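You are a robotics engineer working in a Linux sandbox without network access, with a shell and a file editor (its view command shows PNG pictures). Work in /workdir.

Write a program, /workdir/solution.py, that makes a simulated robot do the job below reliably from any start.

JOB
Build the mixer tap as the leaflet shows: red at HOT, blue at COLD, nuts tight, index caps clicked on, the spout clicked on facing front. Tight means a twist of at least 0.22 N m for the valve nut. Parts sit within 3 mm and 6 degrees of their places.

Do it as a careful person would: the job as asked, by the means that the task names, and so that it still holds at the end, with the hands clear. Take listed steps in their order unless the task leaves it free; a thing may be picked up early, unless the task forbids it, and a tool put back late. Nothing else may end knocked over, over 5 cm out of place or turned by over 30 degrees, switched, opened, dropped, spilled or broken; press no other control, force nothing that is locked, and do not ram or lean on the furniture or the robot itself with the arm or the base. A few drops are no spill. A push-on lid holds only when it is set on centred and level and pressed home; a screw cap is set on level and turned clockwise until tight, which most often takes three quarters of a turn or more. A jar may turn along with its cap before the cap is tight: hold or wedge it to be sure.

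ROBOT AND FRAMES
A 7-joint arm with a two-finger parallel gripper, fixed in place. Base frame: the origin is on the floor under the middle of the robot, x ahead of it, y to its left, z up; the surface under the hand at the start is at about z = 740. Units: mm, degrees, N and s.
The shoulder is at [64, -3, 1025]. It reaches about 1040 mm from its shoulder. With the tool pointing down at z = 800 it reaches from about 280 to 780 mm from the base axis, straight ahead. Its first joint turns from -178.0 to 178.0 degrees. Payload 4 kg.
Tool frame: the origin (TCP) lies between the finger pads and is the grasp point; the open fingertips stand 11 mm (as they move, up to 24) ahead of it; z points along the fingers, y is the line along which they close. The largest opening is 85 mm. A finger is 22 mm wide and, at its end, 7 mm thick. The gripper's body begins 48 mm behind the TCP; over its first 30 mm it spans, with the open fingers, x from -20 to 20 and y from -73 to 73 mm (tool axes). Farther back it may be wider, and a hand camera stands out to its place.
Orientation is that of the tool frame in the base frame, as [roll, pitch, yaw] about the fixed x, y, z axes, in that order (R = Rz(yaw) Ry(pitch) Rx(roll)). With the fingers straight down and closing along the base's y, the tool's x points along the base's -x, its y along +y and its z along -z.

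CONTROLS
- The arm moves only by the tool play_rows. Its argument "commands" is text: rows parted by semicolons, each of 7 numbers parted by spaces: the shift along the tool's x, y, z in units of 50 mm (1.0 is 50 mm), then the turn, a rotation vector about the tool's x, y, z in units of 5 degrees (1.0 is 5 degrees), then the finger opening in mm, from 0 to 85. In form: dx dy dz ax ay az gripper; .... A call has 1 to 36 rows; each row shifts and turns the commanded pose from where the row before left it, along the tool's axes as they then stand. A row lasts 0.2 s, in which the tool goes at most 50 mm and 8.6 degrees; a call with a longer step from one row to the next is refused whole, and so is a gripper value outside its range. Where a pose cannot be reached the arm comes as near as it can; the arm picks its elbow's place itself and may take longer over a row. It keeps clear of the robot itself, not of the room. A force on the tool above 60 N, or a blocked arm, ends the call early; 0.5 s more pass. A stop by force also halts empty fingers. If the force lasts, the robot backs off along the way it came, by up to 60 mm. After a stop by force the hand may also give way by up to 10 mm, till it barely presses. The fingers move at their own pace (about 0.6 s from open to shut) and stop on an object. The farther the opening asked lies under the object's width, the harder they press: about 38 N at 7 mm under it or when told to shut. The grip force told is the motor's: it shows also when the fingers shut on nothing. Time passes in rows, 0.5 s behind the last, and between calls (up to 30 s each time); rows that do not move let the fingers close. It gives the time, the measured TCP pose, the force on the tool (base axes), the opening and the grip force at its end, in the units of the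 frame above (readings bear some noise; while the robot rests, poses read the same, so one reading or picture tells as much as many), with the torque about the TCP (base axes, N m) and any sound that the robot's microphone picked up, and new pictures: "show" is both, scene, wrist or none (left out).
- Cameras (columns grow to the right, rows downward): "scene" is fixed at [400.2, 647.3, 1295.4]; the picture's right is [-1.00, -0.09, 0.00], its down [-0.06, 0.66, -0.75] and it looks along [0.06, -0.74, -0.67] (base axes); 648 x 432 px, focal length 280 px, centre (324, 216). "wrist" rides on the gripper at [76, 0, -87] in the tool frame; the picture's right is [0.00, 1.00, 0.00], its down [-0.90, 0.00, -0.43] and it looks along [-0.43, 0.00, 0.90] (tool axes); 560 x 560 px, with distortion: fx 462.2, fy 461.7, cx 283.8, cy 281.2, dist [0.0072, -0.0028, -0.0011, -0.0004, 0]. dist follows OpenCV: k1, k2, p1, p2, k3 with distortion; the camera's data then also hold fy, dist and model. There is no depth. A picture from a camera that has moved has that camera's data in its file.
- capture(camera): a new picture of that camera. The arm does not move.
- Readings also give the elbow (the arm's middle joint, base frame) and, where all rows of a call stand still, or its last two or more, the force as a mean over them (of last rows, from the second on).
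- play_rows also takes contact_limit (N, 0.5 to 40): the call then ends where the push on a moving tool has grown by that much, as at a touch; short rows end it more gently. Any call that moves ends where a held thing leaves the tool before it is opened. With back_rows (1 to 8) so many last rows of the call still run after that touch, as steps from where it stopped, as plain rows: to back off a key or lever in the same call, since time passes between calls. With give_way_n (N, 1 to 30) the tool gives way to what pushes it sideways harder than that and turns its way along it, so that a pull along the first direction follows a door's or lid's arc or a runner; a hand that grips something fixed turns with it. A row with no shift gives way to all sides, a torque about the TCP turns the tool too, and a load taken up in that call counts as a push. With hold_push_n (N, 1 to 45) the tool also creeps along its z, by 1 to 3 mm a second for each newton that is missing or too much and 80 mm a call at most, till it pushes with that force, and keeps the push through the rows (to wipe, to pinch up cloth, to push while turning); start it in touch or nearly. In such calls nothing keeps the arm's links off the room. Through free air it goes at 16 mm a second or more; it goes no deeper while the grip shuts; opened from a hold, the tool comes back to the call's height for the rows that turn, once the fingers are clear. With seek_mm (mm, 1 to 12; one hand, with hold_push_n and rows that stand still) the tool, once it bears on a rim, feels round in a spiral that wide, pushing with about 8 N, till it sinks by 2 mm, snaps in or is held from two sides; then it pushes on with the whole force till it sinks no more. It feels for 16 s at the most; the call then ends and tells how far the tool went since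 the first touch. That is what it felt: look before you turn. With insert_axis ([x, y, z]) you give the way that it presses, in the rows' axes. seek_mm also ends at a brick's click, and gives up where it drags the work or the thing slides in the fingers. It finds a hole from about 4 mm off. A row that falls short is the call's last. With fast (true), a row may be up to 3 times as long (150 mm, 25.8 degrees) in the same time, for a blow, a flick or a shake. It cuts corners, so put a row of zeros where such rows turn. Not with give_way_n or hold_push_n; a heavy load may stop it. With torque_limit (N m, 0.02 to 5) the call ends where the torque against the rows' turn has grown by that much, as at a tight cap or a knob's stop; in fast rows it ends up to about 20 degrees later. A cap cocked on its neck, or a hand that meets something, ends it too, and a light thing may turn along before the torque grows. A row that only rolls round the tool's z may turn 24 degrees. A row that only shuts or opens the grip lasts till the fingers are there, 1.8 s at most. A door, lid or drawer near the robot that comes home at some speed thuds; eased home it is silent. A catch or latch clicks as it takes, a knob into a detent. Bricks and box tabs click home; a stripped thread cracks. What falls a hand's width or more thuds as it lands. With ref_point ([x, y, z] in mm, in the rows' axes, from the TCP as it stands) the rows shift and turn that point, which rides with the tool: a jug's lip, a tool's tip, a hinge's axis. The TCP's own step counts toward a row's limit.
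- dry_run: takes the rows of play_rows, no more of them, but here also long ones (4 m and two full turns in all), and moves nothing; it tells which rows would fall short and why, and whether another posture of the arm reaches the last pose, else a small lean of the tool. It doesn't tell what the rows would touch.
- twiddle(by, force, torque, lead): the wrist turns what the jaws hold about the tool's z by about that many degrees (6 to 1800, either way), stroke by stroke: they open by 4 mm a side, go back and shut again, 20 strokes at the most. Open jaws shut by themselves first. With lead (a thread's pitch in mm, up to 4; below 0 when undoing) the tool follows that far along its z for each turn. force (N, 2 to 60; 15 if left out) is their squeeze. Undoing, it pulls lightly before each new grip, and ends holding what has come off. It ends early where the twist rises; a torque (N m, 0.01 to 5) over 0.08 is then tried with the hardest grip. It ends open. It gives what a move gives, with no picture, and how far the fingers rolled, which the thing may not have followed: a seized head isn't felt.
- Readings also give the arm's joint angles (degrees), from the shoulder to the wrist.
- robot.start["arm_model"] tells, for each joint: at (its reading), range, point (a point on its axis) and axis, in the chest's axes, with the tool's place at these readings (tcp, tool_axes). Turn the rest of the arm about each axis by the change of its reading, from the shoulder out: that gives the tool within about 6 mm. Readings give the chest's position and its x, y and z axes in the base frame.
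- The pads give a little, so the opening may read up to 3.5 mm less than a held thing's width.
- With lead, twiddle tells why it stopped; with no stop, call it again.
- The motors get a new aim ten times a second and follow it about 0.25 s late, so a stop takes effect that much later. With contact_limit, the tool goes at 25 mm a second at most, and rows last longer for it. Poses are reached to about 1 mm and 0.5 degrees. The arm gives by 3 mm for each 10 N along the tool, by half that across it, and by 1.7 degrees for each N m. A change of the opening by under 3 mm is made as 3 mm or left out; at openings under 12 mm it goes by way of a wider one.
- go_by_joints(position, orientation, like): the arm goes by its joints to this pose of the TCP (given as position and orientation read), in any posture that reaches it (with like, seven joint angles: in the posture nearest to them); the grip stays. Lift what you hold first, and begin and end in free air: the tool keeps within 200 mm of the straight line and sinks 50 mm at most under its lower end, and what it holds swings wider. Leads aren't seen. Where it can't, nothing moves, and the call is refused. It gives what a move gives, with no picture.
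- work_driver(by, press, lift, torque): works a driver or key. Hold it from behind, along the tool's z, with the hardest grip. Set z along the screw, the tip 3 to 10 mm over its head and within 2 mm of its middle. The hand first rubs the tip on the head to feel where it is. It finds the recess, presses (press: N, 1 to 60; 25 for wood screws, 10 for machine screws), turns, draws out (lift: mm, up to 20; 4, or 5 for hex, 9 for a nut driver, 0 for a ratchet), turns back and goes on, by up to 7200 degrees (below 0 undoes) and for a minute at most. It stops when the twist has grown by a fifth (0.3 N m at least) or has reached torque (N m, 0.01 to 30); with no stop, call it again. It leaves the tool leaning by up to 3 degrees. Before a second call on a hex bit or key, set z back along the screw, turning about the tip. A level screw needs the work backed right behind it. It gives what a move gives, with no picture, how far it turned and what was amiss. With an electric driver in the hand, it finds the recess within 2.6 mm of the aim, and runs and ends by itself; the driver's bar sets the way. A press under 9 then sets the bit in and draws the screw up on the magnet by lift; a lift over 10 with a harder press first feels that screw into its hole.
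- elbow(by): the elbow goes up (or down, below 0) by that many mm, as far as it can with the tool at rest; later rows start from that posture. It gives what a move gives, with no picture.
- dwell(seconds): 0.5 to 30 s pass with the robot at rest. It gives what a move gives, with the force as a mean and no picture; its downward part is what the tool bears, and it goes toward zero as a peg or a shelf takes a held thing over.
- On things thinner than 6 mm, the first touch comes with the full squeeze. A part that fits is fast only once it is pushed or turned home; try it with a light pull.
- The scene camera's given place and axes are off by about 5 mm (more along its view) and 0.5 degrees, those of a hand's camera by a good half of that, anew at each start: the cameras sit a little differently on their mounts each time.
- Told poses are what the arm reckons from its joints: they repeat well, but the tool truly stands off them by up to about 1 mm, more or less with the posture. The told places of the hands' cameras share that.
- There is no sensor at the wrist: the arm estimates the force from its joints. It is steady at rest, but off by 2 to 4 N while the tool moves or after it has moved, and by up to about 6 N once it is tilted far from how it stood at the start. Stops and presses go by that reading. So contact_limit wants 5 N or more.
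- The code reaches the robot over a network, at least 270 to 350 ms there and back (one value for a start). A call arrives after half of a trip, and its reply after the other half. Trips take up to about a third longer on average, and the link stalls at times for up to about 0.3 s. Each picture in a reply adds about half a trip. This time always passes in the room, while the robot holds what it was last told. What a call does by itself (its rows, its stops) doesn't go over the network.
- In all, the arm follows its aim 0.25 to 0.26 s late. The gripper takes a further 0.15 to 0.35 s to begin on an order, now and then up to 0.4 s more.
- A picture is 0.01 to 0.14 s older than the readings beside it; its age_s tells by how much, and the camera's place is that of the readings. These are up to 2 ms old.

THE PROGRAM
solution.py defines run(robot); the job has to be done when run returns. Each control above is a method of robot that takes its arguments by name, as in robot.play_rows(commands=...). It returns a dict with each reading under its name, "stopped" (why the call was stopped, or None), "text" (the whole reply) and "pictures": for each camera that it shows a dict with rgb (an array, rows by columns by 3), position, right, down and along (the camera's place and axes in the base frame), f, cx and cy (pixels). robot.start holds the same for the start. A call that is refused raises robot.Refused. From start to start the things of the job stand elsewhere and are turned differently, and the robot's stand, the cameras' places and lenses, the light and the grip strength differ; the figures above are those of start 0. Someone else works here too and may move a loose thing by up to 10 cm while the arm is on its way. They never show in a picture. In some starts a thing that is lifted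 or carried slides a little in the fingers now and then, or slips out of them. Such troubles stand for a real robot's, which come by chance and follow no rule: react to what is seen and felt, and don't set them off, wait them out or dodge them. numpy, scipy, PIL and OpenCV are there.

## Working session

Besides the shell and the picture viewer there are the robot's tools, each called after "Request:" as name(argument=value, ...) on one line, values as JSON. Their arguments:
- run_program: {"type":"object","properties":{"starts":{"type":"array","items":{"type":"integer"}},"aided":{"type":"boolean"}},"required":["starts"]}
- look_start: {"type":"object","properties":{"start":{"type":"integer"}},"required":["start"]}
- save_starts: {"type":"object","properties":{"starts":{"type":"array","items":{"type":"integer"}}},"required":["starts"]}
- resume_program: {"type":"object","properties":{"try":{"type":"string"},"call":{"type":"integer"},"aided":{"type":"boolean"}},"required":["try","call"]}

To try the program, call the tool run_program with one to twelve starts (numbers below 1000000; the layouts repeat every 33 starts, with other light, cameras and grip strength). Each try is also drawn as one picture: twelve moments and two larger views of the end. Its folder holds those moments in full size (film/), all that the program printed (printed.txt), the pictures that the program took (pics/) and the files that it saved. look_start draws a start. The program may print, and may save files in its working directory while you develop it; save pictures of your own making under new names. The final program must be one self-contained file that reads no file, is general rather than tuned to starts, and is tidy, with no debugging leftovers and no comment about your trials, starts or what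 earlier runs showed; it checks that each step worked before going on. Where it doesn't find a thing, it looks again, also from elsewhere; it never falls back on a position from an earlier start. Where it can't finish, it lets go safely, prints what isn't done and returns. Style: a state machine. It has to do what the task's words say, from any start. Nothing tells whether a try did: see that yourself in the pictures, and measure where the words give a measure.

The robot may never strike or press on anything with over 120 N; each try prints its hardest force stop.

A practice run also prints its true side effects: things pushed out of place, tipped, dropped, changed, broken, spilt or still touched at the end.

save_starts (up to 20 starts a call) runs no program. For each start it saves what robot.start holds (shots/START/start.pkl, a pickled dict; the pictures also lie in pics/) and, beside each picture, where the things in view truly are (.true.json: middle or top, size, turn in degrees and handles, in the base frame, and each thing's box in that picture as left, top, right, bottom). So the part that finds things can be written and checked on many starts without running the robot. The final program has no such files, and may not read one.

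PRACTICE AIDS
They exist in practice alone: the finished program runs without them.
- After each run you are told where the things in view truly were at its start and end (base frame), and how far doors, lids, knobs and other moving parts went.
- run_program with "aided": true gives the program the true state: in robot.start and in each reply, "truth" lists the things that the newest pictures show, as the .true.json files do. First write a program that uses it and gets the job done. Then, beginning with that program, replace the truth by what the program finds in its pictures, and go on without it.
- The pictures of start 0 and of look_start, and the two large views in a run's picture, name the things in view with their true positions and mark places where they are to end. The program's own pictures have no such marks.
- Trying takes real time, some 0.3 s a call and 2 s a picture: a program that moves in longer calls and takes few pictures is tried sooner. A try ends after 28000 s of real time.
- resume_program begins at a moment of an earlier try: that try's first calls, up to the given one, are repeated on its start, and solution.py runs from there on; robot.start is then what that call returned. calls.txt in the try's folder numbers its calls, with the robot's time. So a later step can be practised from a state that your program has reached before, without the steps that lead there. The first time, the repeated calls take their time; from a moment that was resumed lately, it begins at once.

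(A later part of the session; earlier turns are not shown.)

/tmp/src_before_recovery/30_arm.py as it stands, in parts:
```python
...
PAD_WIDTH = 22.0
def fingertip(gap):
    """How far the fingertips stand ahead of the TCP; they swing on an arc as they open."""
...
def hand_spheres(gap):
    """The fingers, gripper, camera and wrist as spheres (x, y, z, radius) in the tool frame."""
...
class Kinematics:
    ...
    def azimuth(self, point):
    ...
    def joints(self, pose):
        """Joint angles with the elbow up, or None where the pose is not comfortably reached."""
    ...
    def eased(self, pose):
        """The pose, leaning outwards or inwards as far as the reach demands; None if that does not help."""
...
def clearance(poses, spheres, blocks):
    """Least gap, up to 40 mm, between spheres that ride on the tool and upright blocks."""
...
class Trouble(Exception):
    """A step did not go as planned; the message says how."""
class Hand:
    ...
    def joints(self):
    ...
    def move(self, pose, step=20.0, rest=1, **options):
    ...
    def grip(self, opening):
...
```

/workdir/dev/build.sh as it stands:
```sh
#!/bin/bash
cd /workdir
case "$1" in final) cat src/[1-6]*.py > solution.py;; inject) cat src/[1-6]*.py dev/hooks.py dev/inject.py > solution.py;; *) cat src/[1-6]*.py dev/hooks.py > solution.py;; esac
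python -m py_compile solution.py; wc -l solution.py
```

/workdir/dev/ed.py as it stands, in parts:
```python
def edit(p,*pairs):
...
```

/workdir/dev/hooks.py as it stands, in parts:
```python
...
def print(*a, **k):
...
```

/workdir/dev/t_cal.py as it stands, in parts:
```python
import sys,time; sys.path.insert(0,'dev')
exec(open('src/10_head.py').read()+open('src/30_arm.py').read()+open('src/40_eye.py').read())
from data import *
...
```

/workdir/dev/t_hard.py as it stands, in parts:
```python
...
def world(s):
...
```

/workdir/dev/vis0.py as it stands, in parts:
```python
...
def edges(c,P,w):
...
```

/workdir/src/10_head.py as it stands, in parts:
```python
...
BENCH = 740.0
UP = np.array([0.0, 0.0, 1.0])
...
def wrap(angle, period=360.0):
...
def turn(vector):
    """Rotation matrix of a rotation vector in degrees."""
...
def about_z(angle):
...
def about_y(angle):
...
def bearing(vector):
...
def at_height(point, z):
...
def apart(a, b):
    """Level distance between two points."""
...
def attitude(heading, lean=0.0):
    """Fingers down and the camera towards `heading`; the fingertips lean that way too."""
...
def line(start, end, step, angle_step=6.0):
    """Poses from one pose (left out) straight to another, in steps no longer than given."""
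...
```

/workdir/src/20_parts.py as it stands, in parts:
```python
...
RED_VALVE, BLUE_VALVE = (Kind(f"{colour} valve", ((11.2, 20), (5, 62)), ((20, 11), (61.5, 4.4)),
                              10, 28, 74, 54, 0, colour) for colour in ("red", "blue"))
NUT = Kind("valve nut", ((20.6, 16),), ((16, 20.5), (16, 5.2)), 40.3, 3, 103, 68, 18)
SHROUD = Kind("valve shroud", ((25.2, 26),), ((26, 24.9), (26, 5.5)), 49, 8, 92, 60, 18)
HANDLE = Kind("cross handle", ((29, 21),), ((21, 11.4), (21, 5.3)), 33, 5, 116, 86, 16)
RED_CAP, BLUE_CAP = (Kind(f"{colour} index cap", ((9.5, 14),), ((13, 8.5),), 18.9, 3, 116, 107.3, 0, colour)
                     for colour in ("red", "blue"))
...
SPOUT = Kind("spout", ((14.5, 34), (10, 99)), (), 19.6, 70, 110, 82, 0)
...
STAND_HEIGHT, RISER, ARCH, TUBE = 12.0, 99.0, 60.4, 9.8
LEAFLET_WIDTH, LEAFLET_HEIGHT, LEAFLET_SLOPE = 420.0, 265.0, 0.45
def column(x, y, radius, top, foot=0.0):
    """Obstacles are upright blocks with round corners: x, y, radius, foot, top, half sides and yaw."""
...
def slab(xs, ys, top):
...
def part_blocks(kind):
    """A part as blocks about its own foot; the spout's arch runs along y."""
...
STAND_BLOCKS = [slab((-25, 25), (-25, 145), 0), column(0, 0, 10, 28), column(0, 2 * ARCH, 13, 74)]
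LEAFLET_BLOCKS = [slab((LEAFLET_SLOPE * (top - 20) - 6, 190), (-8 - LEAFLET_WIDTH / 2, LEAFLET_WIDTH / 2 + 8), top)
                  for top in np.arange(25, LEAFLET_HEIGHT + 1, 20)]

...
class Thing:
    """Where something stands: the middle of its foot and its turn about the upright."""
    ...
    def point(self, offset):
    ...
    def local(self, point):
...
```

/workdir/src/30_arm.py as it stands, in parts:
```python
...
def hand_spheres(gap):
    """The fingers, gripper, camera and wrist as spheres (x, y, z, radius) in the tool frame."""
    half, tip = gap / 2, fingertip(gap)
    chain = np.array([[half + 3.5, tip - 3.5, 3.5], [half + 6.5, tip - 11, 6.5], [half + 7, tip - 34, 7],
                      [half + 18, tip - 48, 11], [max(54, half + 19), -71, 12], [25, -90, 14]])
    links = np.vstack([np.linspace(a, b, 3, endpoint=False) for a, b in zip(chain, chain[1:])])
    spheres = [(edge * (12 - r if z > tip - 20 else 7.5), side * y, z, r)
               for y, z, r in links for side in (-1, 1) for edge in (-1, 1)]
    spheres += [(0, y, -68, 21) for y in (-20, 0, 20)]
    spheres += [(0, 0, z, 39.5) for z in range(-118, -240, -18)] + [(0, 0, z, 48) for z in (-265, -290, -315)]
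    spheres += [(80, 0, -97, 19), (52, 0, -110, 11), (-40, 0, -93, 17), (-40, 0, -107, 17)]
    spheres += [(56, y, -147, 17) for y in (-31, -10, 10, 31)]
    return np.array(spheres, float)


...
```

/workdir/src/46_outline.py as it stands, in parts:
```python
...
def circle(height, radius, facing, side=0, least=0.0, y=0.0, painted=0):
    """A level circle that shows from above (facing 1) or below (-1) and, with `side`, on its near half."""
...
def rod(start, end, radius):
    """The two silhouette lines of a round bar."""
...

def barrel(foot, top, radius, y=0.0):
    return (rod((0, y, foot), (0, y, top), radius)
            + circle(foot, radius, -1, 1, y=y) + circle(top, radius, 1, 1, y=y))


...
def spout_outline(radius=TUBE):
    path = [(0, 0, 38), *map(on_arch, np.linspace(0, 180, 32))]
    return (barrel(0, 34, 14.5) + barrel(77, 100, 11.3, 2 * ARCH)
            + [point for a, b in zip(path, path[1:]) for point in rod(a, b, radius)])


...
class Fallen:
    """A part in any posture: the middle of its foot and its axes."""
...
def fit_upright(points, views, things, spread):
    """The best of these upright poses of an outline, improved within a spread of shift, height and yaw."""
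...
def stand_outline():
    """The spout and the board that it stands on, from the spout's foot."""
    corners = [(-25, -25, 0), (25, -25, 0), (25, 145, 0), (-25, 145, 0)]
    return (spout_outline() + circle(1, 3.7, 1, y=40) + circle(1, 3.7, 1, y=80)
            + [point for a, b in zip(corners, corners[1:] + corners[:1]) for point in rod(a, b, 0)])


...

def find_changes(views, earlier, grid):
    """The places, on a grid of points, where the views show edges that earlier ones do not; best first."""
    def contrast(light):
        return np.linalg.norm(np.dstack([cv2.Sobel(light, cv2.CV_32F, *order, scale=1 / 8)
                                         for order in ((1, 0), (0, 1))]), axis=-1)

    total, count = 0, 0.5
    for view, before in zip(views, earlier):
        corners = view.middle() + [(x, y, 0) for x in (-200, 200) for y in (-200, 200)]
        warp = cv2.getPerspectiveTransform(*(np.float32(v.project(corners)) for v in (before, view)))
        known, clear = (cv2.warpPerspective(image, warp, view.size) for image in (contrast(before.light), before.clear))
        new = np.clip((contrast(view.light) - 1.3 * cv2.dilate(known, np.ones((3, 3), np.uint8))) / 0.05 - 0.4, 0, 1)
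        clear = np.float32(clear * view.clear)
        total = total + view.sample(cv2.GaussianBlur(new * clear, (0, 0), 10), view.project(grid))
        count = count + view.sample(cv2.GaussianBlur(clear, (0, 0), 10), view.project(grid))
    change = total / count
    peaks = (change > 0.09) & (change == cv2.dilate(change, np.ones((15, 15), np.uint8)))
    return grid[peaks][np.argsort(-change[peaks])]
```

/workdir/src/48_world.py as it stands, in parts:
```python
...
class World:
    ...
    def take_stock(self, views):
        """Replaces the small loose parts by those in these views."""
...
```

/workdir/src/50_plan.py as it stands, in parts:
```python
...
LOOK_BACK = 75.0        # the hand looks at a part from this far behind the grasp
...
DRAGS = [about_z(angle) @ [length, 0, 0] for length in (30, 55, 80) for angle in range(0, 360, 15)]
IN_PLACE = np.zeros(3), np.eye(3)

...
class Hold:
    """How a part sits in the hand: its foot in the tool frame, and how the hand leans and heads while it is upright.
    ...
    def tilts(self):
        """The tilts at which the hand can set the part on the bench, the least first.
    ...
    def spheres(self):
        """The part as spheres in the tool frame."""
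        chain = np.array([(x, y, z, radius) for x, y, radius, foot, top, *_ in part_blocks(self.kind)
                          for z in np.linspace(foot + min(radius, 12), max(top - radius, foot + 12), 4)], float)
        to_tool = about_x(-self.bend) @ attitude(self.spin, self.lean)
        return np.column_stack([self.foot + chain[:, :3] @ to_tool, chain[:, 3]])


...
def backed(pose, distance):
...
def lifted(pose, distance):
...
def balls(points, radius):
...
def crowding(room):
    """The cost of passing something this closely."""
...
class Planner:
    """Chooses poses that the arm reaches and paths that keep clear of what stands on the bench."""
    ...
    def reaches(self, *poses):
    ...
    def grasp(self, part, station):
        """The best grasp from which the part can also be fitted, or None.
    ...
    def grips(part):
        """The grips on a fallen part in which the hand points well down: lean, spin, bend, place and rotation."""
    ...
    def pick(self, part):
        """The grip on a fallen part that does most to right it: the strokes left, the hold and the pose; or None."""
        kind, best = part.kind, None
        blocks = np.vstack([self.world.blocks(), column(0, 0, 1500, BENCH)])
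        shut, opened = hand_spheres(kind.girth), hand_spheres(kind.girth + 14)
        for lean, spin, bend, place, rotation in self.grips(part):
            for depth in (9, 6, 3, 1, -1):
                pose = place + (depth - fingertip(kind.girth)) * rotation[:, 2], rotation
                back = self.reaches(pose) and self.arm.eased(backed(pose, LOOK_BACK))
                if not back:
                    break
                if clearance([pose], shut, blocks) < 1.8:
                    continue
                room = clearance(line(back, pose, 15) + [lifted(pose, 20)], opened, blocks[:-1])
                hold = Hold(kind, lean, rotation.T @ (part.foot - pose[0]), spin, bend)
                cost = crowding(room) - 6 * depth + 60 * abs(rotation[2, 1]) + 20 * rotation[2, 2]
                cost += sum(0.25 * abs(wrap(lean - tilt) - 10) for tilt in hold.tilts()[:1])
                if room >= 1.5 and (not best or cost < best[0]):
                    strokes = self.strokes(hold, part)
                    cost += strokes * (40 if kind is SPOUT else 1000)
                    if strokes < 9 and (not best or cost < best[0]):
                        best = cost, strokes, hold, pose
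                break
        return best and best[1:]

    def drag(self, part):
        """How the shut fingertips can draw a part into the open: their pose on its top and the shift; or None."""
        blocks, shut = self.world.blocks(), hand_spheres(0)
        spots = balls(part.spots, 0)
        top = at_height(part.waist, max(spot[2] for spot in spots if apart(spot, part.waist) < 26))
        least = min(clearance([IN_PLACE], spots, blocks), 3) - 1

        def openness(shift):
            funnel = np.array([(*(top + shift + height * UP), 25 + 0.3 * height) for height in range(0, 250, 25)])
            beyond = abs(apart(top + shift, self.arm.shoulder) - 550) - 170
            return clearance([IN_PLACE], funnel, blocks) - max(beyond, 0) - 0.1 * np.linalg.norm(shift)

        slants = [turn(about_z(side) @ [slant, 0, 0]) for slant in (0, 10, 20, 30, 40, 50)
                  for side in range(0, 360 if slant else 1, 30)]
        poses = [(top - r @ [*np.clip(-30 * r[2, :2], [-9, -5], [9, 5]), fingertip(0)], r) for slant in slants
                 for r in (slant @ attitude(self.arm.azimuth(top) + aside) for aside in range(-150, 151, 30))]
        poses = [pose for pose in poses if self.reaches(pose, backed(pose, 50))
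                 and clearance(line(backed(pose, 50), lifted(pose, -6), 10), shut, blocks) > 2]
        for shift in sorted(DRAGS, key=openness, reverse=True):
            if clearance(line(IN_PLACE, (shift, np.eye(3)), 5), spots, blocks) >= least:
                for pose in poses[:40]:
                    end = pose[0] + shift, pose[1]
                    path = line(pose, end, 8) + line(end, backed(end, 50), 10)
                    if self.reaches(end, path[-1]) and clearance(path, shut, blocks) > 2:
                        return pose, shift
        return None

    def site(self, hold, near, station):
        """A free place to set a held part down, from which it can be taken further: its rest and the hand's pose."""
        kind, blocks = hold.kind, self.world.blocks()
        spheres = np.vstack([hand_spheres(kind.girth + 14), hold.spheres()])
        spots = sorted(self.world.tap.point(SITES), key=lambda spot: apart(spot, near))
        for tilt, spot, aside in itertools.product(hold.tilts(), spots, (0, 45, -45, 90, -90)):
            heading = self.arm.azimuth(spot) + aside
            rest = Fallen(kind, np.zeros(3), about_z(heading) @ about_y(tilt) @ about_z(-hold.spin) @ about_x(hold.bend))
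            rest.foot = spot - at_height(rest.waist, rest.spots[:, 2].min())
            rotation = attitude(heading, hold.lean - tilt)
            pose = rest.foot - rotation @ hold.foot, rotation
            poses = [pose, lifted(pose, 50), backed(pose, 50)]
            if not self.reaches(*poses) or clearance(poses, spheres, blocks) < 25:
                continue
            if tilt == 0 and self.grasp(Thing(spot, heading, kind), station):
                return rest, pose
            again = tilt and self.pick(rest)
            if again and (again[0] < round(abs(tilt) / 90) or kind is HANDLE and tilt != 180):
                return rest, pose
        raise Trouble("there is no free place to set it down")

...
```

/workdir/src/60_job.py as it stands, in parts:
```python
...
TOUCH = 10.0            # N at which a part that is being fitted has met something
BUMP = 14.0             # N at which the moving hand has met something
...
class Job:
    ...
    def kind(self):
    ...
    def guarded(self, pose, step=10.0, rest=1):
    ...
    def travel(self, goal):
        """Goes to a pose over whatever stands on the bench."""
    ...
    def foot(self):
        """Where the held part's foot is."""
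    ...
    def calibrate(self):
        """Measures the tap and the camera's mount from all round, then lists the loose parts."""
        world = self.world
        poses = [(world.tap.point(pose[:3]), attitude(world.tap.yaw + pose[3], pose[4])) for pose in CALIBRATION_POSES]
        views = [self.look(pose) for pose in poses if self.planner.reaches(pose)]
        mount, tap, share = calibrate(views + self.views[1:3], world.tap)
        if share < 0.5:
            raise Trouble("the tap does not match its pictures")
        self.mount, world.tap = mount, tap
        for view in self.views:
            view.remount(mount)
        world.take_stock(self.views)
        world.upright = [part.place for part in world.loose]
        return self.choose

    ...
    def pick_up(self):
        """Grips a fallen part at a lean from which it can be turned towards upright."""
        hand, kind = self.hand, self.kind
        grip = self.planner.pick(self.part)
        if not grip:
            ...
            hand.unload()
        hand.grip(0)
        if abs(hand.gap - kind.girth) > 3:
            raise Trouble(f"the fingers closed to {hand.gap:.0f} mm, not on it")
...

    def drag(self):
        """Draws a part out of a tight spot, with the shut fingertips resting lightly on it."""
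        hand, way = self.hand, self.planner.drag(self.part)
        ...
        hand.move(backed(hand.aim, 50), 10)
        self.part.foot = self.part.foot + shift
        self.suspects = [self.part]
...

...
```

```bash
cd /workdir; export OMP_NUM_THREADS=1 OPENBLAS_NUM_THREADS=1; python - <<'E'
exec(open('/workdir/dev/ed.py').read())
edit('src/20_parts.py',
("""LEAFLET_BLOCKS = [slab((LEAFLET_SLOPE * (top - 20) - 6, 190), (-8 - LEAFLET_WIDTH / 2, LEAFLET_WIDTH / 2 + 8), top)
                  for top in np.arange(25, LEAFLET_HEIGHT + 1, 20)]""",
"""LEAFLET_LEVELS = [0, 4, 8, 13, 19, 26, 35, *range(45, int(LEAFLET_HEIGHT) + 1, 20)]
LEAFLET_BLOCKS = [slab((LEAFLET_SLOPE * foot - min(foot / 10, 5), 190), (-4 - LEAFLET_WIDTH / 2, LEAFLET_WIDTH / 2 + 4),
                       top) for foot, top in zip(LEAFLET_LEVELS, LEAFLET_LEVELS[1:])]"""))
edit('src/46_outline.py',
("""def find_changes(""",'''def fit_leaflet(views, rough):
    """The leaflet's place, refined on its edges."""
    corners = [(LEAFLET_SLOPE * z, side * LEAFLET_WIDTH / 2, z) for side, z in ((-1, 120), (-1, 0), (1, 0), (1, 120))]
    things = [Thing(rough.point([x, y, 0]), rough.yaw + yaw)
              for x in range(-12, 13, 2) for y in range(-15, 16, 3) for yaw in np.arange(-3, 3.1, 0.5)]
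    return fit_upright(chain(corners, 0), views, things, (1.5, 0, 0.4))


def find_changes('''),
("def barrel(foot,",'''def chain(path, radius):
    return [point for a, b in zip(path, path[1:]) for point in rod(a, b, radius)]


def barrel(foot,'''),
("""    return (barrel(0, 34, 14.5) + barrel(77, 100, 11.3, 2 * ARCH)
            + [point for a, b in zip(path, path[1:]) for point in rod(a, b, radius)])""",
"""    return barrel(0, 34, 14.5) + barrel(77, 100, 11.3, 2 * ARCH) + chain(path, radius)"""),
("""    corners = [(-25, -25, 0), (25, -25, 0), (25, 145, 0), (-25, 145, 0)]
    return (spout_outline() + circle(1, 3.7, 1, y=40) + circle(1, 3.7, 1, y=80)
            + [point for a, b in zip(corners, corners[1:] + corners[:1]) for point in rod(a, b, 0)])""",
"""    corners = [(-25, -25, 0), (25, -25, 0), (25, 145, 0), (-25, 145, 0), (-25, -25, 0)]
    return spout_outline() + circle(1, 3.7, 1, y=40) + circle(1, 3.7, 1, y=80) + chain(corners, 0)"""))
s=open('src/30_arm.py').read().replace("    chain = np.array([[half","    joints = np.array([[half").replace("                      [half + 18","                       [half + 18").replace("zip(chain, chain[1:])","zip(joints, joints[1:])"); open('src/30_arm.py','w').write(s)
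edit('src/50_plan.py',
("""        chain = np.array([(x, y, z, radius) for x, y, radius, foot, top, *_ in part_blocks(self.kind)
""","""        beads = np.array([(x, y, z, radius) for x, y, radius, foot, top, *_ in part_blocks(self.kind)
"""),
("self.foot + chain[:, :3] @ to_tool, chain[:, 3]","self.foot + beads[:, :3] @ to_tool, beads[:, 3]"),
("IN_PLACE = np","""# Where a fallen part may come between the pads, best first: how far up from their tips and how far off their middle.
BITES = [(9, 0), (6, 0), (3, 0), (6, 7), (6, -7), (3, 7), (3, -7), (1, 0), (-1, 0)]
IN_PLACE = np"""),
(("        for lean, spin, bend, place, rotation in self.grips(part):","        return best and best[1:]"),
'''        for lean, spin, bend, place, rotation in self.grips(part):
            flank = np.outer(np.linspace(-1, 1, 9), attitude(spin, lean)[2]) * kind.shape[0][1] / 2
            for depth, aside in BITES:
                pose = place + rotation @ [aside, 0, depth - fingertip(kind.girth)], rotation
                back = self.reaches(pose) and self.arm.eased(backed(pose, LOOK_BACK))
                if not back:
                    break
                on_pads = np.mean((np.abs(flank[:, 0] - aside) < PAD_WIDTH / 2 - 1) & (flank[:, 2] < depth - 1))
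                if on_pads < 0.3 or clearance([pose], shut, blocks) < 1.8:
                    continue
                room = clearance(line(back, pose, 15) + [lifted(pose, 20)], opened, blocks[:-1])
                if room < 1.5:
                    continue
                hold = Hold(kind, lean, rotation.T @ (part.foot - pose[0]), spin, bend)
                cost = crowding(room) - 6 * depth + 3 * abs(aside) + 60 * abs(rotation[2, 1]) + 20 * rotation[2, 2]
                cost += sum(0.25 * abs(wrap(lean - tilt) - 10) for tilt in hold.tilts()[:1])
                if not best or cost < best[0]:
                    strokes = self.strokes(hold, part)
                    cost += strokes * (40 if kind is SPOUT else 1000)
                    if strokes < 9 and (not best or cost < best[0]):
                        best = cost, strokes, hold, pose
                break
'''),
(("    def drag(self, part):","    def site("),'''    def nips(self, part):
        """The poses in which the fingers hold a part end to end, if it lies on its side."""
        length, spheres = part.kind.height, hand_spheres(part.kind.height)
        middle = part.foot + length / 2 * part.axes[:, 2]
        rotations = [attitude(bearing(part.axes[:, 2]) + side, lean)
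                     for lean in (0, 15, -15, 30, -30, 45) for side in (90, -90)]
        poses = [(middle + r @ [aside, 0, depth - fingertip(length)], r) for depth, aside in BITES[:7] for r in rotations]
        return [pose for pose in poses if abs(part.tilt - 90) < 20 and part.kind not in (HANDLE, SPOUT)
                and clearance([pose], spheres, np.array([column(0, 0, 1500, BENCH)])) > 1.8]

    def presses(self, part):
        """The poses in which the shut fingertips rest on a part's top."""
        top = at_height(part.waist, max(spot[2] for spot in part.spots if apart(spot, part.waist) < 26))
        slants = [turn(about_z(side) @ [slant, 0, 0]) for slant in (0, 10, 20, 30, 40, 50)
                  for side in range(0, 360 if slant else 1, 30)]
        return [(top - r @ [*np.clip(-30 * r[2, :2], [-9, -5], [9, 5]), fingertip(0)], r) for slant in slants
                for r in (slant @ attitude(self.arm.azimuth(top) + aside) for aside in range(-150, 151, 30))]

    def drag(self, part):
        """How the fingers can draw a part into the open: their opening, their pose on it and the shift; or None."""
        blocks, spots = self.world.blocks(), balls(part.spots, 0)
        least = min(clearance([IN_PLACE], spots, blocks), 3) - 1

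        def openness(shift):
            place = part.waist + shift
            funnel = np.array([(*(place + height * UP), 22 + 0.3 * height) for height in range(10, 250, 25)])
            beyond = abs(apart(place, self.arm.shoulder) - 550) - 170
            return clearance([IN_PLACE], funnel, blocks) - max(beyond, 0) - 0.1 * np.linalg.norm(shift)

        shifts = [shift for shift in sorted(DRAGS, key=openness, reverse=True)
                  if clearance(line(IN_PLACE, (shift, np.eye(3)), 5), spots, blocks) >= least]
        for opening, poses, sink in ((part.kind.height + 12, self.nips(part), 0), (0, self.presses(part), 6)):
            spheres = hand_spheres(opening)
            poses = [pose for pose in poses if self.reaches(pose, backed(pose, 50))
                     and clearance(line(backed(pose, 50), lifted(pose, -sink), 10), spheres, blocks) > 1.5]
            for shift, pose in itertools.product(shifts, poses[:40]):
                end = pose[0] + shift, pose[1]
                path = line(pose, end, 8) + line(end, backed(end, 50), 10)
                if self.reaches(end, path[-1]) and clearance(path, spheres, blocks) > 1.5:
                    return opening, pose, shift
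        return None

'''))
edit('src/60_job.py',
("        world.take_stock(self.views)\n","        world.leaflet = world.leaflet and fit_leaflet(self.views, world.leaflet)\n        world.take_stock(self.views)\n"),
("abs(hand.gap - kind.girth) > 3:","abs(hand.gap - kind.girth) > 4:"),
(('        """Draws a part out of a tight spot','        self.part.foot = self.part.foot + shift'),
'''        """Draws a part out of a tight spot: nipped end to end, or under the shut fingertips."""
        hand, way = self.hand, self.planner.drag(self.part)
        if not way:
            raise Trouble("the fingers cannot get at it")
        opening, pose, shift = way
        hand.grip(opening)
        self.travel(backed(pose, 50))
        self.guarded(backed(pose, 12))
        if opening:
            self.guarded(pose, 4)
            hand.grip(0)
        else:
            if not hand.move(lifted(pose, 4), 2, 0, contact_limit=TOUCH):
                hand.shift(-16 * UP, 2, 0, contact_limit=TOUCH)
            hand.move((hand.pose[0] - 2 * UP, pose[1]), 2)
        hand.shift(shift, 4, contact_limit=BUMP)
        hand.grip(opening)
        hand.move(backed(hand.aim, 50), 10)
'''))
E
cat dev/ed.py; grep -n "return best and best" -B3 -A3 src/50_plan.py; grep -n "def site" src/50_plan.py; grep -n "self.part.foot = self" -B2 src/60_job.py
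cat > dev/t11.py <<'E'
import sys; sys.path.insert(0,'/workdir/dev')
exec(open('/workdir/dev/t_hard.py').read().split('if __name__')[0])
def show(w,arm,f):
    P=Planner(arm,w); t=time.time(); print(f.kind.name,round(f.tilt))
    for k in range(3):
        g=P.pick(f); print('  pick',g and (g[0],g[1].lean,g[1].foot.round()),'grasp',f.tilt<5 and bool(P.grasp(Thing(f.foot,bearing(f.axes[:,0]),f.kind),'hot')),'%.1fs'%(time.time()-t))
        if g: break
        r=P.drag(f); print('  drag',r and (r[0],Rotation.from_matrix(r[1][1]).as_euler('xyz',degrees=True).round(),r[2].round()),'%.1fs'%(time.time()-t))
        if not r: break
        f.foot=f.foot+r[2]
def against(w,kind,tilt,yaw,y):
    L=w.leaflet; f=Fallen(kind,np.zeros(3),about_z(L.yaw+yaw)@about_y(tilt)); f.foot=L.point([0,y,0])-at_height(f.waist,f.spots[:,2].min())
    q=L.local(f.spots); f.foot=f.foot-about_z(L.yaw)@[(q[:,0]-LEAFLET_SLOPE*q[:,2]).max(),0,0]; return f
for s,y in ((65,-120),(53,-100)):
  d,arm,w=world(s); w.loose=[w.stand]; print(w.tap.local(w.leaflet.point([0,y,0])))
  for k,t,a in ((RED_VALVE,90,90),(RED_VALVE,90,60),(BLUE_CAP,86,0),(BLUE_CAP,86,90),(BLUE_CAP,137,0),(BLUE_CAP,180,0),(NUT,90,90),(NUT,180,0),(SHROUD,90,80)): show(w,arm,against(w,k,t,a,y))
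E
python dev/t11.py
```

```text
def edit(p,*pairs):
    p='/workdir/'+p; s=open(p).read()
    for a,b in pairs:
        if isinstance(a,tuple):
            i=s.index(a[0]); j=s.index(a[1],i) if a[1] else len(s); s=s[:i]+b+s[j:]
        else:
            assert s.count(a)==1,(a,s.count(a)); s=s.replace(a,b)
    open(p,'w').write(s)
227-                    if strokes < 9 and (not best or cost < best[0]):
228-                        best = cost, strokes, hold, pose
229-                break
230:        return best and best[1:]
231-
232-    def nips(self, part):
233-        """The poses in which the fingers hold a part end to end, if it lies on its side."""
274:    def site(self, hold, near, station):
460-        hand.grip(opening)
461-        hand.move(backed(hand.aim, 50), 10)
462:        self.part.foot = self.part.foot + shift
[181.24642021  49.72274907   0.        ]
red valve 90
  pick None grasp False 0.3s
  drag (0, array([155.,  17., -29.]), array([57., 57.,  0.])) 0.7s
  pick (0, 63, array([-9., -0., 26.])) grasp False 1.1s
red valve 90
  pick (1, 90, array([-10.,  -0.,  21.])) grasp False 0.4s
blue index cap 86
  pick None grasp False 0.3s
  drag (0, array([145.,  21.,  -2.]), array([57., 57.,  0.])) 0.6s
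  pick (1, 99, array([-7.,  0., 17.])) grasp False 0.9s
blue index cap 86
  pick None grasp False 0.3s
  drag (0, array([145.,  21., -32.]), array([57., 57.,  0.])) 0.6s
  pick (0, 63, array([-6.,  0., 24.])) grasp False 1.0s
blue index cap 137
  pick None grasp False 0.4s
  drag (0, array([145.,  21., -32.]), array([57., 57.,  0.])) 0.7s
  pick (1, 147, array([-4., -0., 12.])) grasp False 1.1s
blue index cap 180
  pick None grasp False 1.1s
  drag (0, array([155.,  17., -29.]), array([57., 57.,  0.])) 1.5s
  pick (1, 141, array([ 3., -0., 16.])) grasp False 2.8s
valve nut 90
  pick None grasp False 0.3s
  drag (0, array([172.,   6., -26.]), array([57., 57.,  0.])) 0.8s
  pick (0, 54, array([-6.,  0., 18.])) grasp False 1.1s
valve nut 180
  pick None grasp False 1.3s
  drag (0, array([174.,  -8., -55.]), array([69., 40.,  0.])) 1.7s
  pick (1, -126, array([-1.,  0., 12.])) grasp False 3.0s
valve shroud 90
  pick None grasp False 0.4s
  drag (0, array([-176.,   -9., -176.]), array([69., 40.,  0.])) 0.9s
  pick (0, 63, array([-12.,   0.,  18.])) grasp False 1.2s
[174.5286351 159.4448418   0.       ]
red valve 90
  pick None grasp False 0.3s
  drag (74, array([180., -30.,  -7.]), array([-57., -57.,   0.])) 0.4s
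  pick (1, 90, array([-10.,  -0.,  15.])) grasp False 0.8s
red valve 90
  pick (1, 105, array([-10.,  -0.,  19.])) grasp False 0.3s
blue index cap 86
  pick (1, 141, array([-4., -0., 20.])) grasp False 0.3s
blue index cap 86
  pick None grasp False 0.2s
  drag (26, array([-180.,   15.,  173.]), array([-57., -57.,   0.])) 0.3s
  pick (0, 63, array([ 1., -0., 24.])) grasp False 0.7s
blue index cap 137
  pick (2, -165, array([ 2.,  0., 18.])) grasp False 0.5s
blue index cap 180
  pick (1, 141, array([-4.,  0., 20.])) grasp False 0.7s
valve nut 90
  pick None grasp False 0.3s
  drag (28, array([-180.,   15.,  173.]), array([-48., -28.,   0.])) 0.4s
  pick (1, 99, array([-8.,  0., 12.])) grasp False 0.7s
valve nut 180
  pick (1, -123, array([-0.,  0., 12.])) grasp False 0.8s
valve shroud 90
  pick None grasp False 0.3s
  drag (38, array([180., -15., -17.]), array([-48., -28.,   0.])) 0.5s
  pick (1, 99, array([-13.,   0.,  10.])) grasp False 0.8s
```

```bash
cd /workdir; dev/build.sh; cat dev/sum.sh
```

```text
1971 solution.py
#!/bin/bash
# summary of a run's logs
for d in /workdir/runs/$1*; do echo "== $(basename $d)"; grep -hE "^(COUNT_SETBACK|REFUSED|Traceback)|seek_mm" $d/log.txt | cut -c1-${2:-200} | uniq -c | head -12; done
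```

Request:
run_program(starts=[99,100,101,102,103,104,105,106,107,108,109,110])

```text
start 99: the program ran to its end; ended at 1357 s after 506 calls; force stops 0; side effects: none; picture: runs/028_start99/film.png
truly, at the start (base frame, mm): red valve middle [458.0, 119.0, 771.0], turned -128.0 degrees; valve shroud middle [424.0, 226.0, 753.0], turned 11.0 degrees; cross handle middle [429.0, 372.0, 750.0], turned 91.0 degrees; blue valve middle [471.0, -58.0, 771.0], turned -66.0 degrees; valve shroud middle [702.0, -152.0, 753.0], turned 119.0 degrees; cross handle middle [531.0, -302.0, 750.0], turned -68.0 degrees; bearing ring middle [502.0, 372.0, 744.0], turned 25.0 degrees; spout collar middle [677.0, -292.0, 747.0], turned 158.0 degrees; valve nut middle [706.0, 217.0, 748.0], turned -81.0 degrees; valve nut middle [625.0, -183.0, 748.0], turned -113.0 degrees; blue index cap middle [534.0, -125.0, 747.0], turned -47.0 degrees; swan neck spout middle [725.0, 4.0, 838.0], turned 180.0 degrees
truly, at the end (base frame, mm): valve shroud middle [601.0, 160.0, 813.0], turned 15.0 degrees; cross handle middle [601.0, 159.0, 836.0], turned 90.0 degrees; valve shroud middle [600.0, -20.0, 813.0], turned 83.0 degrees; cross handle middle [600.0, -20.0, 836.0], turned -90.0 degrees; spout collar middle [600.0, 69.0, 815.0], turned -124.0 degrees; red index cap middle [600.0, 159.0, 855.0], turned -9.0 degrees; blue index cap middle [600.0, -20.0, 855.0], turned 18.0 degrees; swan neck spout middle [541.0, 69.0, 908.0], turned -89.0 degrees
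calls 503 sim 1356.9 real 820 0 calls 503 sim 1356.9 real 820

start 100: the program ran to its end; ended at 1576 s after 570 calls; force stops 0; side effects: none; picture: runs/028_start100/film.png
truly, at the start (base frame, mm): red valve middle [698.0, 138.0, 771.0], turned 172.0 degrees; valve shroud middle [591.0, 397.0, 753.0], turned 133.0 degrees; cross handle middle [458.0, 226.0, 750.0], turned -1.0 degrees; blue valve middle [388.0, -235.0, 771.0], turned 62.0 degrees; valve shroud middle [405.0, 38.0, 753.0], turned -45.0 degrees; cross handle middle [793.0, -145.0, 750.0], turned -162.0 degrees; bearing ring middle [679.0, 302.0, 744.0], turned -103.0 degrees; spout collar middle [571.0, -317.0, 747.0], turned -82.0 degrees; valve nut middle [534.0, 228.0, 748.0], turned -67.0 degrees; red index cap middle [394.0, 218.0, 747.0], turned -73.0 degrees; valve nut middle [549.0, -179.0, 748.0], turned -113.0 degrees; blue index cap middle [473.0, -167.0, 747.0], turned 98.0 degrees; swan neck spout middle [675.0, -46.0, 838.0], turned 180.0 degrees
truly, at the end (base frame, mm): valve shroud middle [551.0, 110.0, 813.0], turned 122.0 degrees; cross handle middle [551.0, 110.0, 836.0], turned 0.0 degrees; valve shroud middle [551.0, -70.0, 813.0], turned 25.0 degrees; cross handle middle [551.0, -70.0, 836.0], turned -180.0 degrees; spout collar middle [551.0, 20.0, 815.0], turned 5.0 degrees; red index cap middle [550.0, 110.0, 855.0], turned -94.0 degrees; blue index cap middle [550.0, -70.0, 855.0], turned -176.0 degrees; swan neck spout middle [491.0, 21.0, 908.0], turned -91.0 degrees
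calls 569 sim 1575.8 real 979 0 calls 569 sim 1575.8 real 979

start 101: the program ran to its end; ended at 979 s after 400 calls; force stops 0; side effects: none; picture: runs/028_start101/film.png
truly, at the start (base frame, mm): red valve middle [666.0, 354.0, 771.0], turned -31.0 degrees; valve shroud middle [467.0, 164.0, 753.0], turned -107.0 degrees; cross handle middle [413.0, 317.0, 750.0], turned 21.0 degrees; blue valve middle [638.0, -352.0, 771.0], turned -37.0 degrees; valve shroud middle [726.0, -132.0, 753.0], turned -139.0 degrees; cross handle middle [506.0, -126.0, 750.0], turned 120.0 degrees; bearing ring middle [546.0, 258.0, 744.0], turned 114.0 degrees; spout collar middle [503.0, -260.0, 747.0], turned 103.0 degrees; valve nut middle [692.0, 287.0, 748.0], turned -83.0 degrees; red index cap middle [536.0, 349.0, 747.0], turned -137.0 degrees; valve nut middle [652.0, -130.0, 748.0], turned -84.0 degrees; blue index cap middle [575.0, -217.0, 747.0], turned -63.0 degrees; swan neck spout middle [725.0, 4.0, 838.0], turned 180.0 degrees
truly, at the end (base frame, mm): valve shroud middle [601.0, 160.0, 813.0], turned -100.0 degrees; cross handle middle [600.0, -20.0, 836.0], turned -90.0 degrees; valve shroud middle [600.0, -21.0, 813.0], turned -110.0 degrees; cross handle middle [600.0, 159.0, 836.0], turned 180.0 degrees; spout collar middle [600.0, 69.0, 815.0], turned -173.0 degrees; red index cap middle [600.0, 160.0, 855.0], turned -157.0 degrees; blue index cap middle [600.0, -20.0, 855.0], turned -42.0 degrees; swan neck spout middle [541.0, 70.0, 908.0], turned -91.0 degrees
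calls 400 sim 979.0 real 622 0 calls 400 sim 979.0 real 622

start 102: the program ran to its end; ended at 1111 s after 438 calls; force stops 0; side effects: none; picture: runs/028_start102/film.png
truly, at the start (base frame, mm): red valve middle [725.0, 232.0, 771.0], turned -68.0 degrees; valve shroud middle [686.0, 91.0, 753.0], turned 38.0 degrees; cross handle middle [436.0, 100.0, 750.0], turned 149.0 degrees; blue valve middle [738.0, -179.0, 771.0], turned 77.0 degrees; valve shroud middle [421.0, 10.0, 753.0], turned 159.0 degrees; cross handle middle [629.0, -274.0, 750.0], turned 68.0 degrees; bearing ring middle [493.0, 359.0, 744.0], turned -134.0 degrees; spout collar middle [729.0, -341.0, 747.0], turned -12.0 degrees; valve nut middle [554.0, 223.0, 748.0], turned -93.0 degrees; red index cap middle [607.0, 238.0, 747.0], turned -113.0 degrees; valve nut middle [556.0, -185.0, 748.0], turned -79.0 degrees; blue index cap middle [663.0, -195.0, 747.0], turned 99.0 degrees; swan neck spout middle [725.0, -46.0, 838.0], turned 180.0 degrees
truly, at the end (base frame, mm): valve shroud middle [600.0, -70.0, 813.0], turned 17.0 degrees; cross handle middle [601.0, 111.0, 836.0], turned -180.0 degrees; valve shroud middle [599.0, 110.0, 813.0], turned 156.0 degrees; cross handle middle [601.0, -69.0, 836.0], turned 90.0 degrees; spout collar middle [600.0, 20.0, 815.0], turned 69.0 degrees; red index cap middle [600.0, 110.0, 855.0], turned -125.0 degrees; blue index cap middle [600.0, -70.0, 855.0], turned 109.0 degrees; swan neck spout middle [541.0, 20.0, 908.0], turned -90.0 degrees
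calls 438 sim 1110.7 real 697 0 calls 438 sim 1110.7 real 697

start 103: the program ran to its end; ended at 1017 s after 411 calls; force stops 0; side effects: none; picture: runs/028_start103/film.png
truly, at the start (base frame, mm): red valve middle [526.0, 232.0, 771.0], turned 165.0 degrees; valve shroud middle [600.0, 427.0, 753.0], turned -100.0 degrees; cross handle middle [731.0, 262.0, 750.0], turned 169.0 degrees; blue valve middle [868.0, -263.0, 771.0], turned 139.0 degrees; valve shroud middle [729.0, 152.0, 753.0], turned 140.0 degrees; cross handle middle [576.0, -289.0, 750.0], turned -163.0 degrees; bearing ring middle [815.0, 429.0, 744.0], turned 68.0 degrees; spout collar middle [472.0, -154.0, 747.0], turned -139.0 degrees; valve nut middle [620.0, 277.0, 748.0], turned -22.0 degrees; red index cap middle [659.0, 361.0, 747.0], turned -116.0 degrees; valve nut middle [598.0, -167.0, 748.0], turned -99.0 degrees; blue index cap middle [474.0, -76.0, 747.0], turned 113.0 degrees; swan neck spout middle [725.0, 4.0, 838.0], turned 180.0 degrees
truly, at the end (base frame, mm): valve shroud middle [600.0, 160.0, 813.0], turned -106.0 degrees; cross handle middle [600.0, -20.0, 836.0], turned 90.0 degrees; valve shroud middle [600.0, -20.0, 813.0], turned 67.0 degrees; cross handle middle [600.0, 160.0, 836.0], turned -90.0 degrees; spout collar middle [600.0, 70.0, 815.0], turned -65.0 degrees; red index cap middle [599.0, 160.0, 855.0], turned -131.0 degrees; blue index cap middle [600.0, -20.0, 855.0], turned 121.0 degrees; swan neck spout middle [541.0, 73.0, 908.0], turned -93.0 degrees
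calls 411 sim 1016.5 real 671 0 calls 411 sim 1016.5 real 671

start 104: the program ran to its end; ended at 1192 s after 485 calls; force stops 0; side effects: none; picture: runs/028_start104/film.png
truly, at the start (base frame, mm): red valve middle [669.0, 129.0, 771.0], turned 26.0 degrees; valve shroud middle [391.0, 164.0, 753.0], turned 116.0 degrees; cross handle middle [666.0, 214.0, 750.0], turned -40.0 degrees; blue valve middle [719.0, -147.0, 771.0], turned -179.0 degrees; valve shroud middle [411.0, 5.0, 753.0], turned 123.0 degrees; cross handle middle [530.0, -270.0, 750.0], turned 159.0 degrees; bearing ring middle [666.0, 311.0, 744.0], turned 179.0 degrees; spout collar middle [638.0, -185.0, 747.0], turned 107.0 degrees; valve nut middle [579.0, 304.0, 748.0], turned -55.0 degrees; red index cap middle [475.0, 356.0, 747.0], turned -120.0 degrees; valve nut middle [450.0, -123.0, 748.0], turned -59.0 degrees; blue index cap middle [552.0, -143.0, 747.0], turned -81.0 degrees; swan neck spout middle [675.0, 4.0, 838.0], turned 180.0 degrees
truly, at the end (base frame, mm): valve shroud middle [551.0, 159.0, 813.0], turned 121.0 degrees; cross handle middle [550.0, 159.0, 836.0], turned 0.0 degrees; valve shroud middle [550.0, -20.0, 813.0], turned 93.0 degrees; cross handle middle [551.0, -21.0, 836.0], turned -180.0 degrees; spout collar middle [551.0, 69.0, 815.0], turned 179.0 degrees; red index cap middle [550.0, 159.0, 855.0], turned -142.0 degrees; blue index cap middle [551.0, -20.0, 855.0], turned -68.0 degrees; swan neck spout middle [491.0, 71.0, 908.0], turned -91.0 degrees
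calls 485 sim 1192.2 real 788 0 calls 485 sim 1192.2 real 788

start 105: the program ran to its end; ended at 1448 s after 555 calls; force stops 0; side effects: none; picture: runs/028_start105/film.png
truly, at the start (base frame, mm): red valve middle [279.0, -645.0, 771.0], turned -46.0 degrees; valve shroud middle [223.0, -446.0, 753.0], turned 120.0 degrees; cross handle middle [48.0, -428.0, 750.0], turned 14.0 degrees; blue valve middle [24.0, -339.0, 771.0], turned 94.0 degrees; valve shroud middle [-25.0, -779.0, 753.0], turned 53.0 degrees; cross handle middle [-146.0, -723.0, 750.0], turned -157.0 degrees; bearing ring middle [474.0, -688.0, 744.0], turned 171.0 degrees; spout collar middle [-255.0, -513.0, 747.0], turned -58.0 degrees; valve nut middle [331.0, -493.0, 748.0], turned 5.0 degrees; red index cap middle [393.0, -438.0, 747.0], turned 117.0 degrees; valve nut middle [-88.0, -460.0, 748.0], turned -163.0 degrees; blue index cap middle [-155.0, -525.0, 747.0], turned 160.0 degrees; swan neck spout middle [54.0, -675.0, 838.0], turned 90.0 degrees
truly, at the end (base frame, mm): valve shroud middle [209.0, -550.0, 813.0], turned 129.0 degrees; cross handle middle [210.0, -550.0, 836.0], turned 90.0 degrees; valve shroud middle [30.0, -550.0, 813.0], turned 56.0 degrees; cross handle middle [30.0, -550.0, 836.0], turned 180.0 degrees; spout collar middle [119.0, -550.0, 815.0], turned 25.0 degrees; red index cap middle [210.0, -551.0, 855.0], turned -25.0 degrees; blue index cap middle [29.0, -550.0, 855.0], turned 179.0 degrees; swan neck spout middle [120.0, -491.0, 908.0], turned 180.0 degrees
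calls 555 sim 1447.6 real 895 0 calls 555 sim 1447.6 real 895

start 106: the program ran to its end; ended at 1029 s after 404 calls; force stops 0; side effects: none; picture: runs/028_start106/film.png
truly, at the start (base frame, mm): red valve middle [450.0, -84.0, 771.0], turned -33.0 degrees; valve shroud middle [722.0, 217.0, 753.0], turned -84.0 degrees; cross handle middle [579.0, 370.0, 750.0], turned 121.0 degrees; blue valve middle [562.0, 166.0, 771.0], turned -108.0 degrees; valve shroud middle [492.0, -172.0, 753.0], turned 39.0 degrees; cross handle middle [331.0, -188.0, 750.0], turned 94.0 degrees; bearing ring middle [484.0, 260.0, 744.0], turned 33.0 degrees; spout collar middle [755.0, -359.0, 747.0], turned 137.0 degrees; valve nut middle [636.0, 169.0, 748.0], turned 13.0 degrees; red index cap middle [457.0, 100.0, 747.0], turned -164.0 degrees; valve nut middle [636.0, -246.0, 748.0], turned 178.0 degrees; blue index cap middle [567.0, -323.0, 747.0], turned -91.0 degrees; swan neck spout middle [725.0, -96.0, 838.0], turned -180.0 degrees
truly, at the end (base frame, mm): valve shroud middle [600.0, -119.0, 813.0], turned -141.0 degrees; cross handle middle [600.0, -119.0, 836.0], turned 0.0 degrees; valve shroud middle [601.0, 61.0, 813.0], turned 93.0 degrees; cross handle middle [601.0, 61.0, 836.0], turned 180.0 degrees; spout collar middle [601.0, -30.0, 815.0], turned 103.0 degrees; red index cap middle [600.0, 60.0, 855.0], turned -172.0 degrees; blue index cap middle [600.0, -120.0, 855.0], turned -73.0 degrees; swan neck spout middle [541.0, -29.0, 908.0], turned -91.0 degrees
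calls 404 sim 1028.6 real 655 0 calls 404 sim 1028.6 real 655

start 107: the program ran to its end; ended at 1100 s after 433 calls; force stops 0; side effects: none; picture: runs/028_start107/film.png
truly, at the start (base frame, mm): red valve middle [547.0, 104.0, 771.0], turned 72.0 degrees; valve shroud middle [497.0, 296.0, 753.0], turned 103.0 degrees; cross handle middle [697.0, 39.0, 750.0], turned -146.0 degrees; blue valve middle [454.0, -14.0, 771.0], turned 169.0 degrees; valve shroud middle [471.0, -199.0, 753.0], turned 99.0 degrees; cross handle middle [560.0, -407.0, 750.0], turned 136.0 degrees; bearing ring middle [703.0, -43.0, 744.0], turned -118.0 degrees; spout collar middle [348.0, -214.0, 747.0], turned -110.0 degrees; valve nut middle [635.0, 128.0, 748.0], turned 37.0 degrees; red index cap middle [612.0, 229.0, 747.0], turned -106.0 degrees; valve nut middle [661.0, -303.0, 748.0], turned -64.0 degrees; blue index cap middle [446.0, -311.0, 747.0], turned -106.0 degrees; swan neck spout middle [725.0, -146.0, 838.0], turned 180.0 degrees
truly, at the end (base frame, mm): valve shroud middle [600.0, 9.0, 813.0], turned 97.0 degrees; cross handle middle [600.0, -171.0, 836.0], turned 90.0 degrees; valve shroud middle [599.0, -171.0, 813.0], turned 95.0 degrees; cross handle middle [600.0, 9.0, 836.0], turned 180.0 degrees; spout collar middle [599.0, -80.0, 815.0], turned -128.0 degrees; red index cap middle [600.0, 9.0, 855.0], turned -127.0 degrees; blue index cap middle [599.0, -170.0, 855.0], turned -84.0 degrees; swan neck spout middle [541.0, -80.0, 908.0], turned -91.0 degrees
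calls 433 sim 1099.6 real 711 0 calls 433 sim 1099.6 real 711

start 108: the program ran to its end; ended at 986 s after 397 calls; force stops 0; side effects: none; picture: runs/028_start108/film.png
truly, at the start (base frame, mm): red valve middle [380.0, 408.0, 771.0], turned 80.0 degrees; valve shroud middle [592.0, 426.0, 753.0], turned 84.0 degrees; cross handle middle [415.0, 323.0, 750.0], turned 45.0 degrees; blue valve middle [456.0, -24.0, 771.0], turned -45.0 degrees; valve shroud middle [417.0, 72.0, 753.0], turned -1.0 degrees; cross handle middle [665.0, -205.0, 750.0], turned 12.0 degrees; bearing ring middle [666.0, 208.0, 744.0], turned 85.0 degrees; spout collar middle [776.0, -155.0, 747.0], turned -91.0 degrees; valve nut middle [591.0, 295.0, 748.0], turned -108.0 degrees; red index cap middle [368.0, 190.0, 747.0], turned -74.0 degrees; valve nut middle [599.0, -134.0, 748.0], turned -92.0 degrees; blue index cap middle [401.0, -89.0, 747.0], turned -70.0 degrees; swan neck spout middle [675.0, 4.0, 838.0], turned 180.0 degrees
truly, at the end (base frame, mm): valve shroud middle [551.0, -21.0, 813.0], turned 17.0 degrees; cross handle middle [551.0, -21.0, 836.0], turned 0.0 degrees; valve shroud middle [550.0, 159.0, 813.0], turned 18.0 degrees; cross handle middle [550.0, 159.0, 836.0], turned 90.0 degrees; spout collar middle [550.0, 69.0, 815.0], turned -24.0 degrees; red index cap middle [551.0, 160.0, 855.0], turned -87.0 degrees; blue index cap middle [550.0, -21.0, 855.0], turned -58.0 degrees; swan neck spout middle [491.0, 71.0, 908.0], turned -91.0 degrees
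calls 397 sim 985.7 real 638 0 calls 397 sim 985.7 real 638

start 109: the program ran to its end; ended at 1035 s after 402 calls; force stops 0; side effects: none; picture: runs/028_start109/film.png
truly, at the start (base frame, mm): red valve middle [678.0, -173.0, 771.0], turned -65.0 degrees; valve shroud middle [443.0, 212.0, 753.0], turned 152.0 degrees; cross handle middle [373.0, 85.0, 750.0], turned 49.0 degrees; blue valve middle [359.0, -42.0, 771.0], turned 120.0 degrees; valve shroud middle [753.0, -340.0, 753.0], turned -156.0 degrees; cross handle middle [651.0, -287.0, 750.0], turned -48.0 degrees; bearing ring middle [604.0, 342.0, 744.0], turned 175.0 degrees; spout collar middle [418.0, -342.0, 747.0], turned 129.0 degrees; valve nut middle [575.0, 234.0, 748.0], turned -165.0 degrees; red index cap middle [501.0, 317.0, 747.0], turned -2.0 degrees; valve nut middle [477.0, -185.0, 748.0], turned -111.0 degrees; blue index cap middle [392.0, -132.0, 747.0], turned -79.0 degrees; swan neck spout middle [675.0, -46.0, 838.0], turned -180.0 degrees
truly, at the end (base frame, mm): valve shroud middle [550.0, 110.0, 813.0], turned 156.0 degrees; cross handle middle [550.0, 110.0, 836.0], turned 90.0 degrees; valve shroud middle [551.0, -69.0, 813.0], turned -113.0 degrees; cross handle middle [550.0, -70.0, 836.0], turned -90.0 degrees; spout collar middle [551.0, 20.0, 815.0], turned 123.0 degrees; red index cap middle [551.0, 110.0, 855.0], turned -25.0 degrees; blue index cap middle [550.0, -70.0, 856.0], turned -66.0 degrees; swan neck spout middle [491.0, 20.0, 908.0], turned -90.0 degrees
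calls 402 sim 1034.8 real 646 0 calls 402 sim 1034.8 real 646

start 110: the program ran to its end; ended at 981 s after 400 calls; force stops 0; side effects: none; picture: runs/028_start110/film.png
truly, at the start (base frame, mm): red valve middle [683.0, 215.0, 771.0], turned -24.0 degrees; valve shroud middle [718.0, 394.0, 753.0], turned -2.0 degrees; cross handle middle [397.0, 43.0, 750.0], turned 159.0 degrees; blue valve middle [447.0, 116.0, 771.0], turned -157.0 degrees; valve shroud middle [789.0, 14.0, 753.0], turned -122.0 degrees; cross handle middle [494.0, -104.0, 750.0], turned 116.0 degrees; bearing ring middle [601.0, 434.0, 744.0], turned 79.0 degrees; spout collar middle [677.0, -271.0, 747.0], turned -59.0 degrees; valve nut middle [646.0, 281.0, 748.0], turned -104.0 degrees; red index cap middle [524.0, 337.0, 747.0], turned -85.0 degrees; valve nut middle [608.0, -154.0, 748.0], turned 159.0 degrees; blue index cap middle [563.0, -240.0, 747.0], turned 115.0 degrees; swan neck spout middle [725.0, 4.0, 838.0], turned 180.0 degrees
truly, at the end (base frame, mm): valve shroud middle [599.0, 160.0, 813.0], turned 3.0 degrees; cross handle middle [600.0, -20.0, 836.0], turned 90.0 degrees; valve shroud middle [599.0, -19.0, 813.0], turned -168.0 degrees; cross handle middle [600.0, 161.0, 836.0], turned 180.0 degrees; spout collar middle [601.0, 70.0, 815.0], turned 17.0 degrees; red index cap middle [600.0, 160.0, 855.0], turned -104.0 degrees; blue index cap middle [600.0, -20.0, 855.0], turned 139.0 degrees; swan neck spout middle [541.0, 71.0, 908.0], turned -91.0 degrees
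calls 400 sim 980.9 real 645 0 calls 400 sim 980.9 real 645
```

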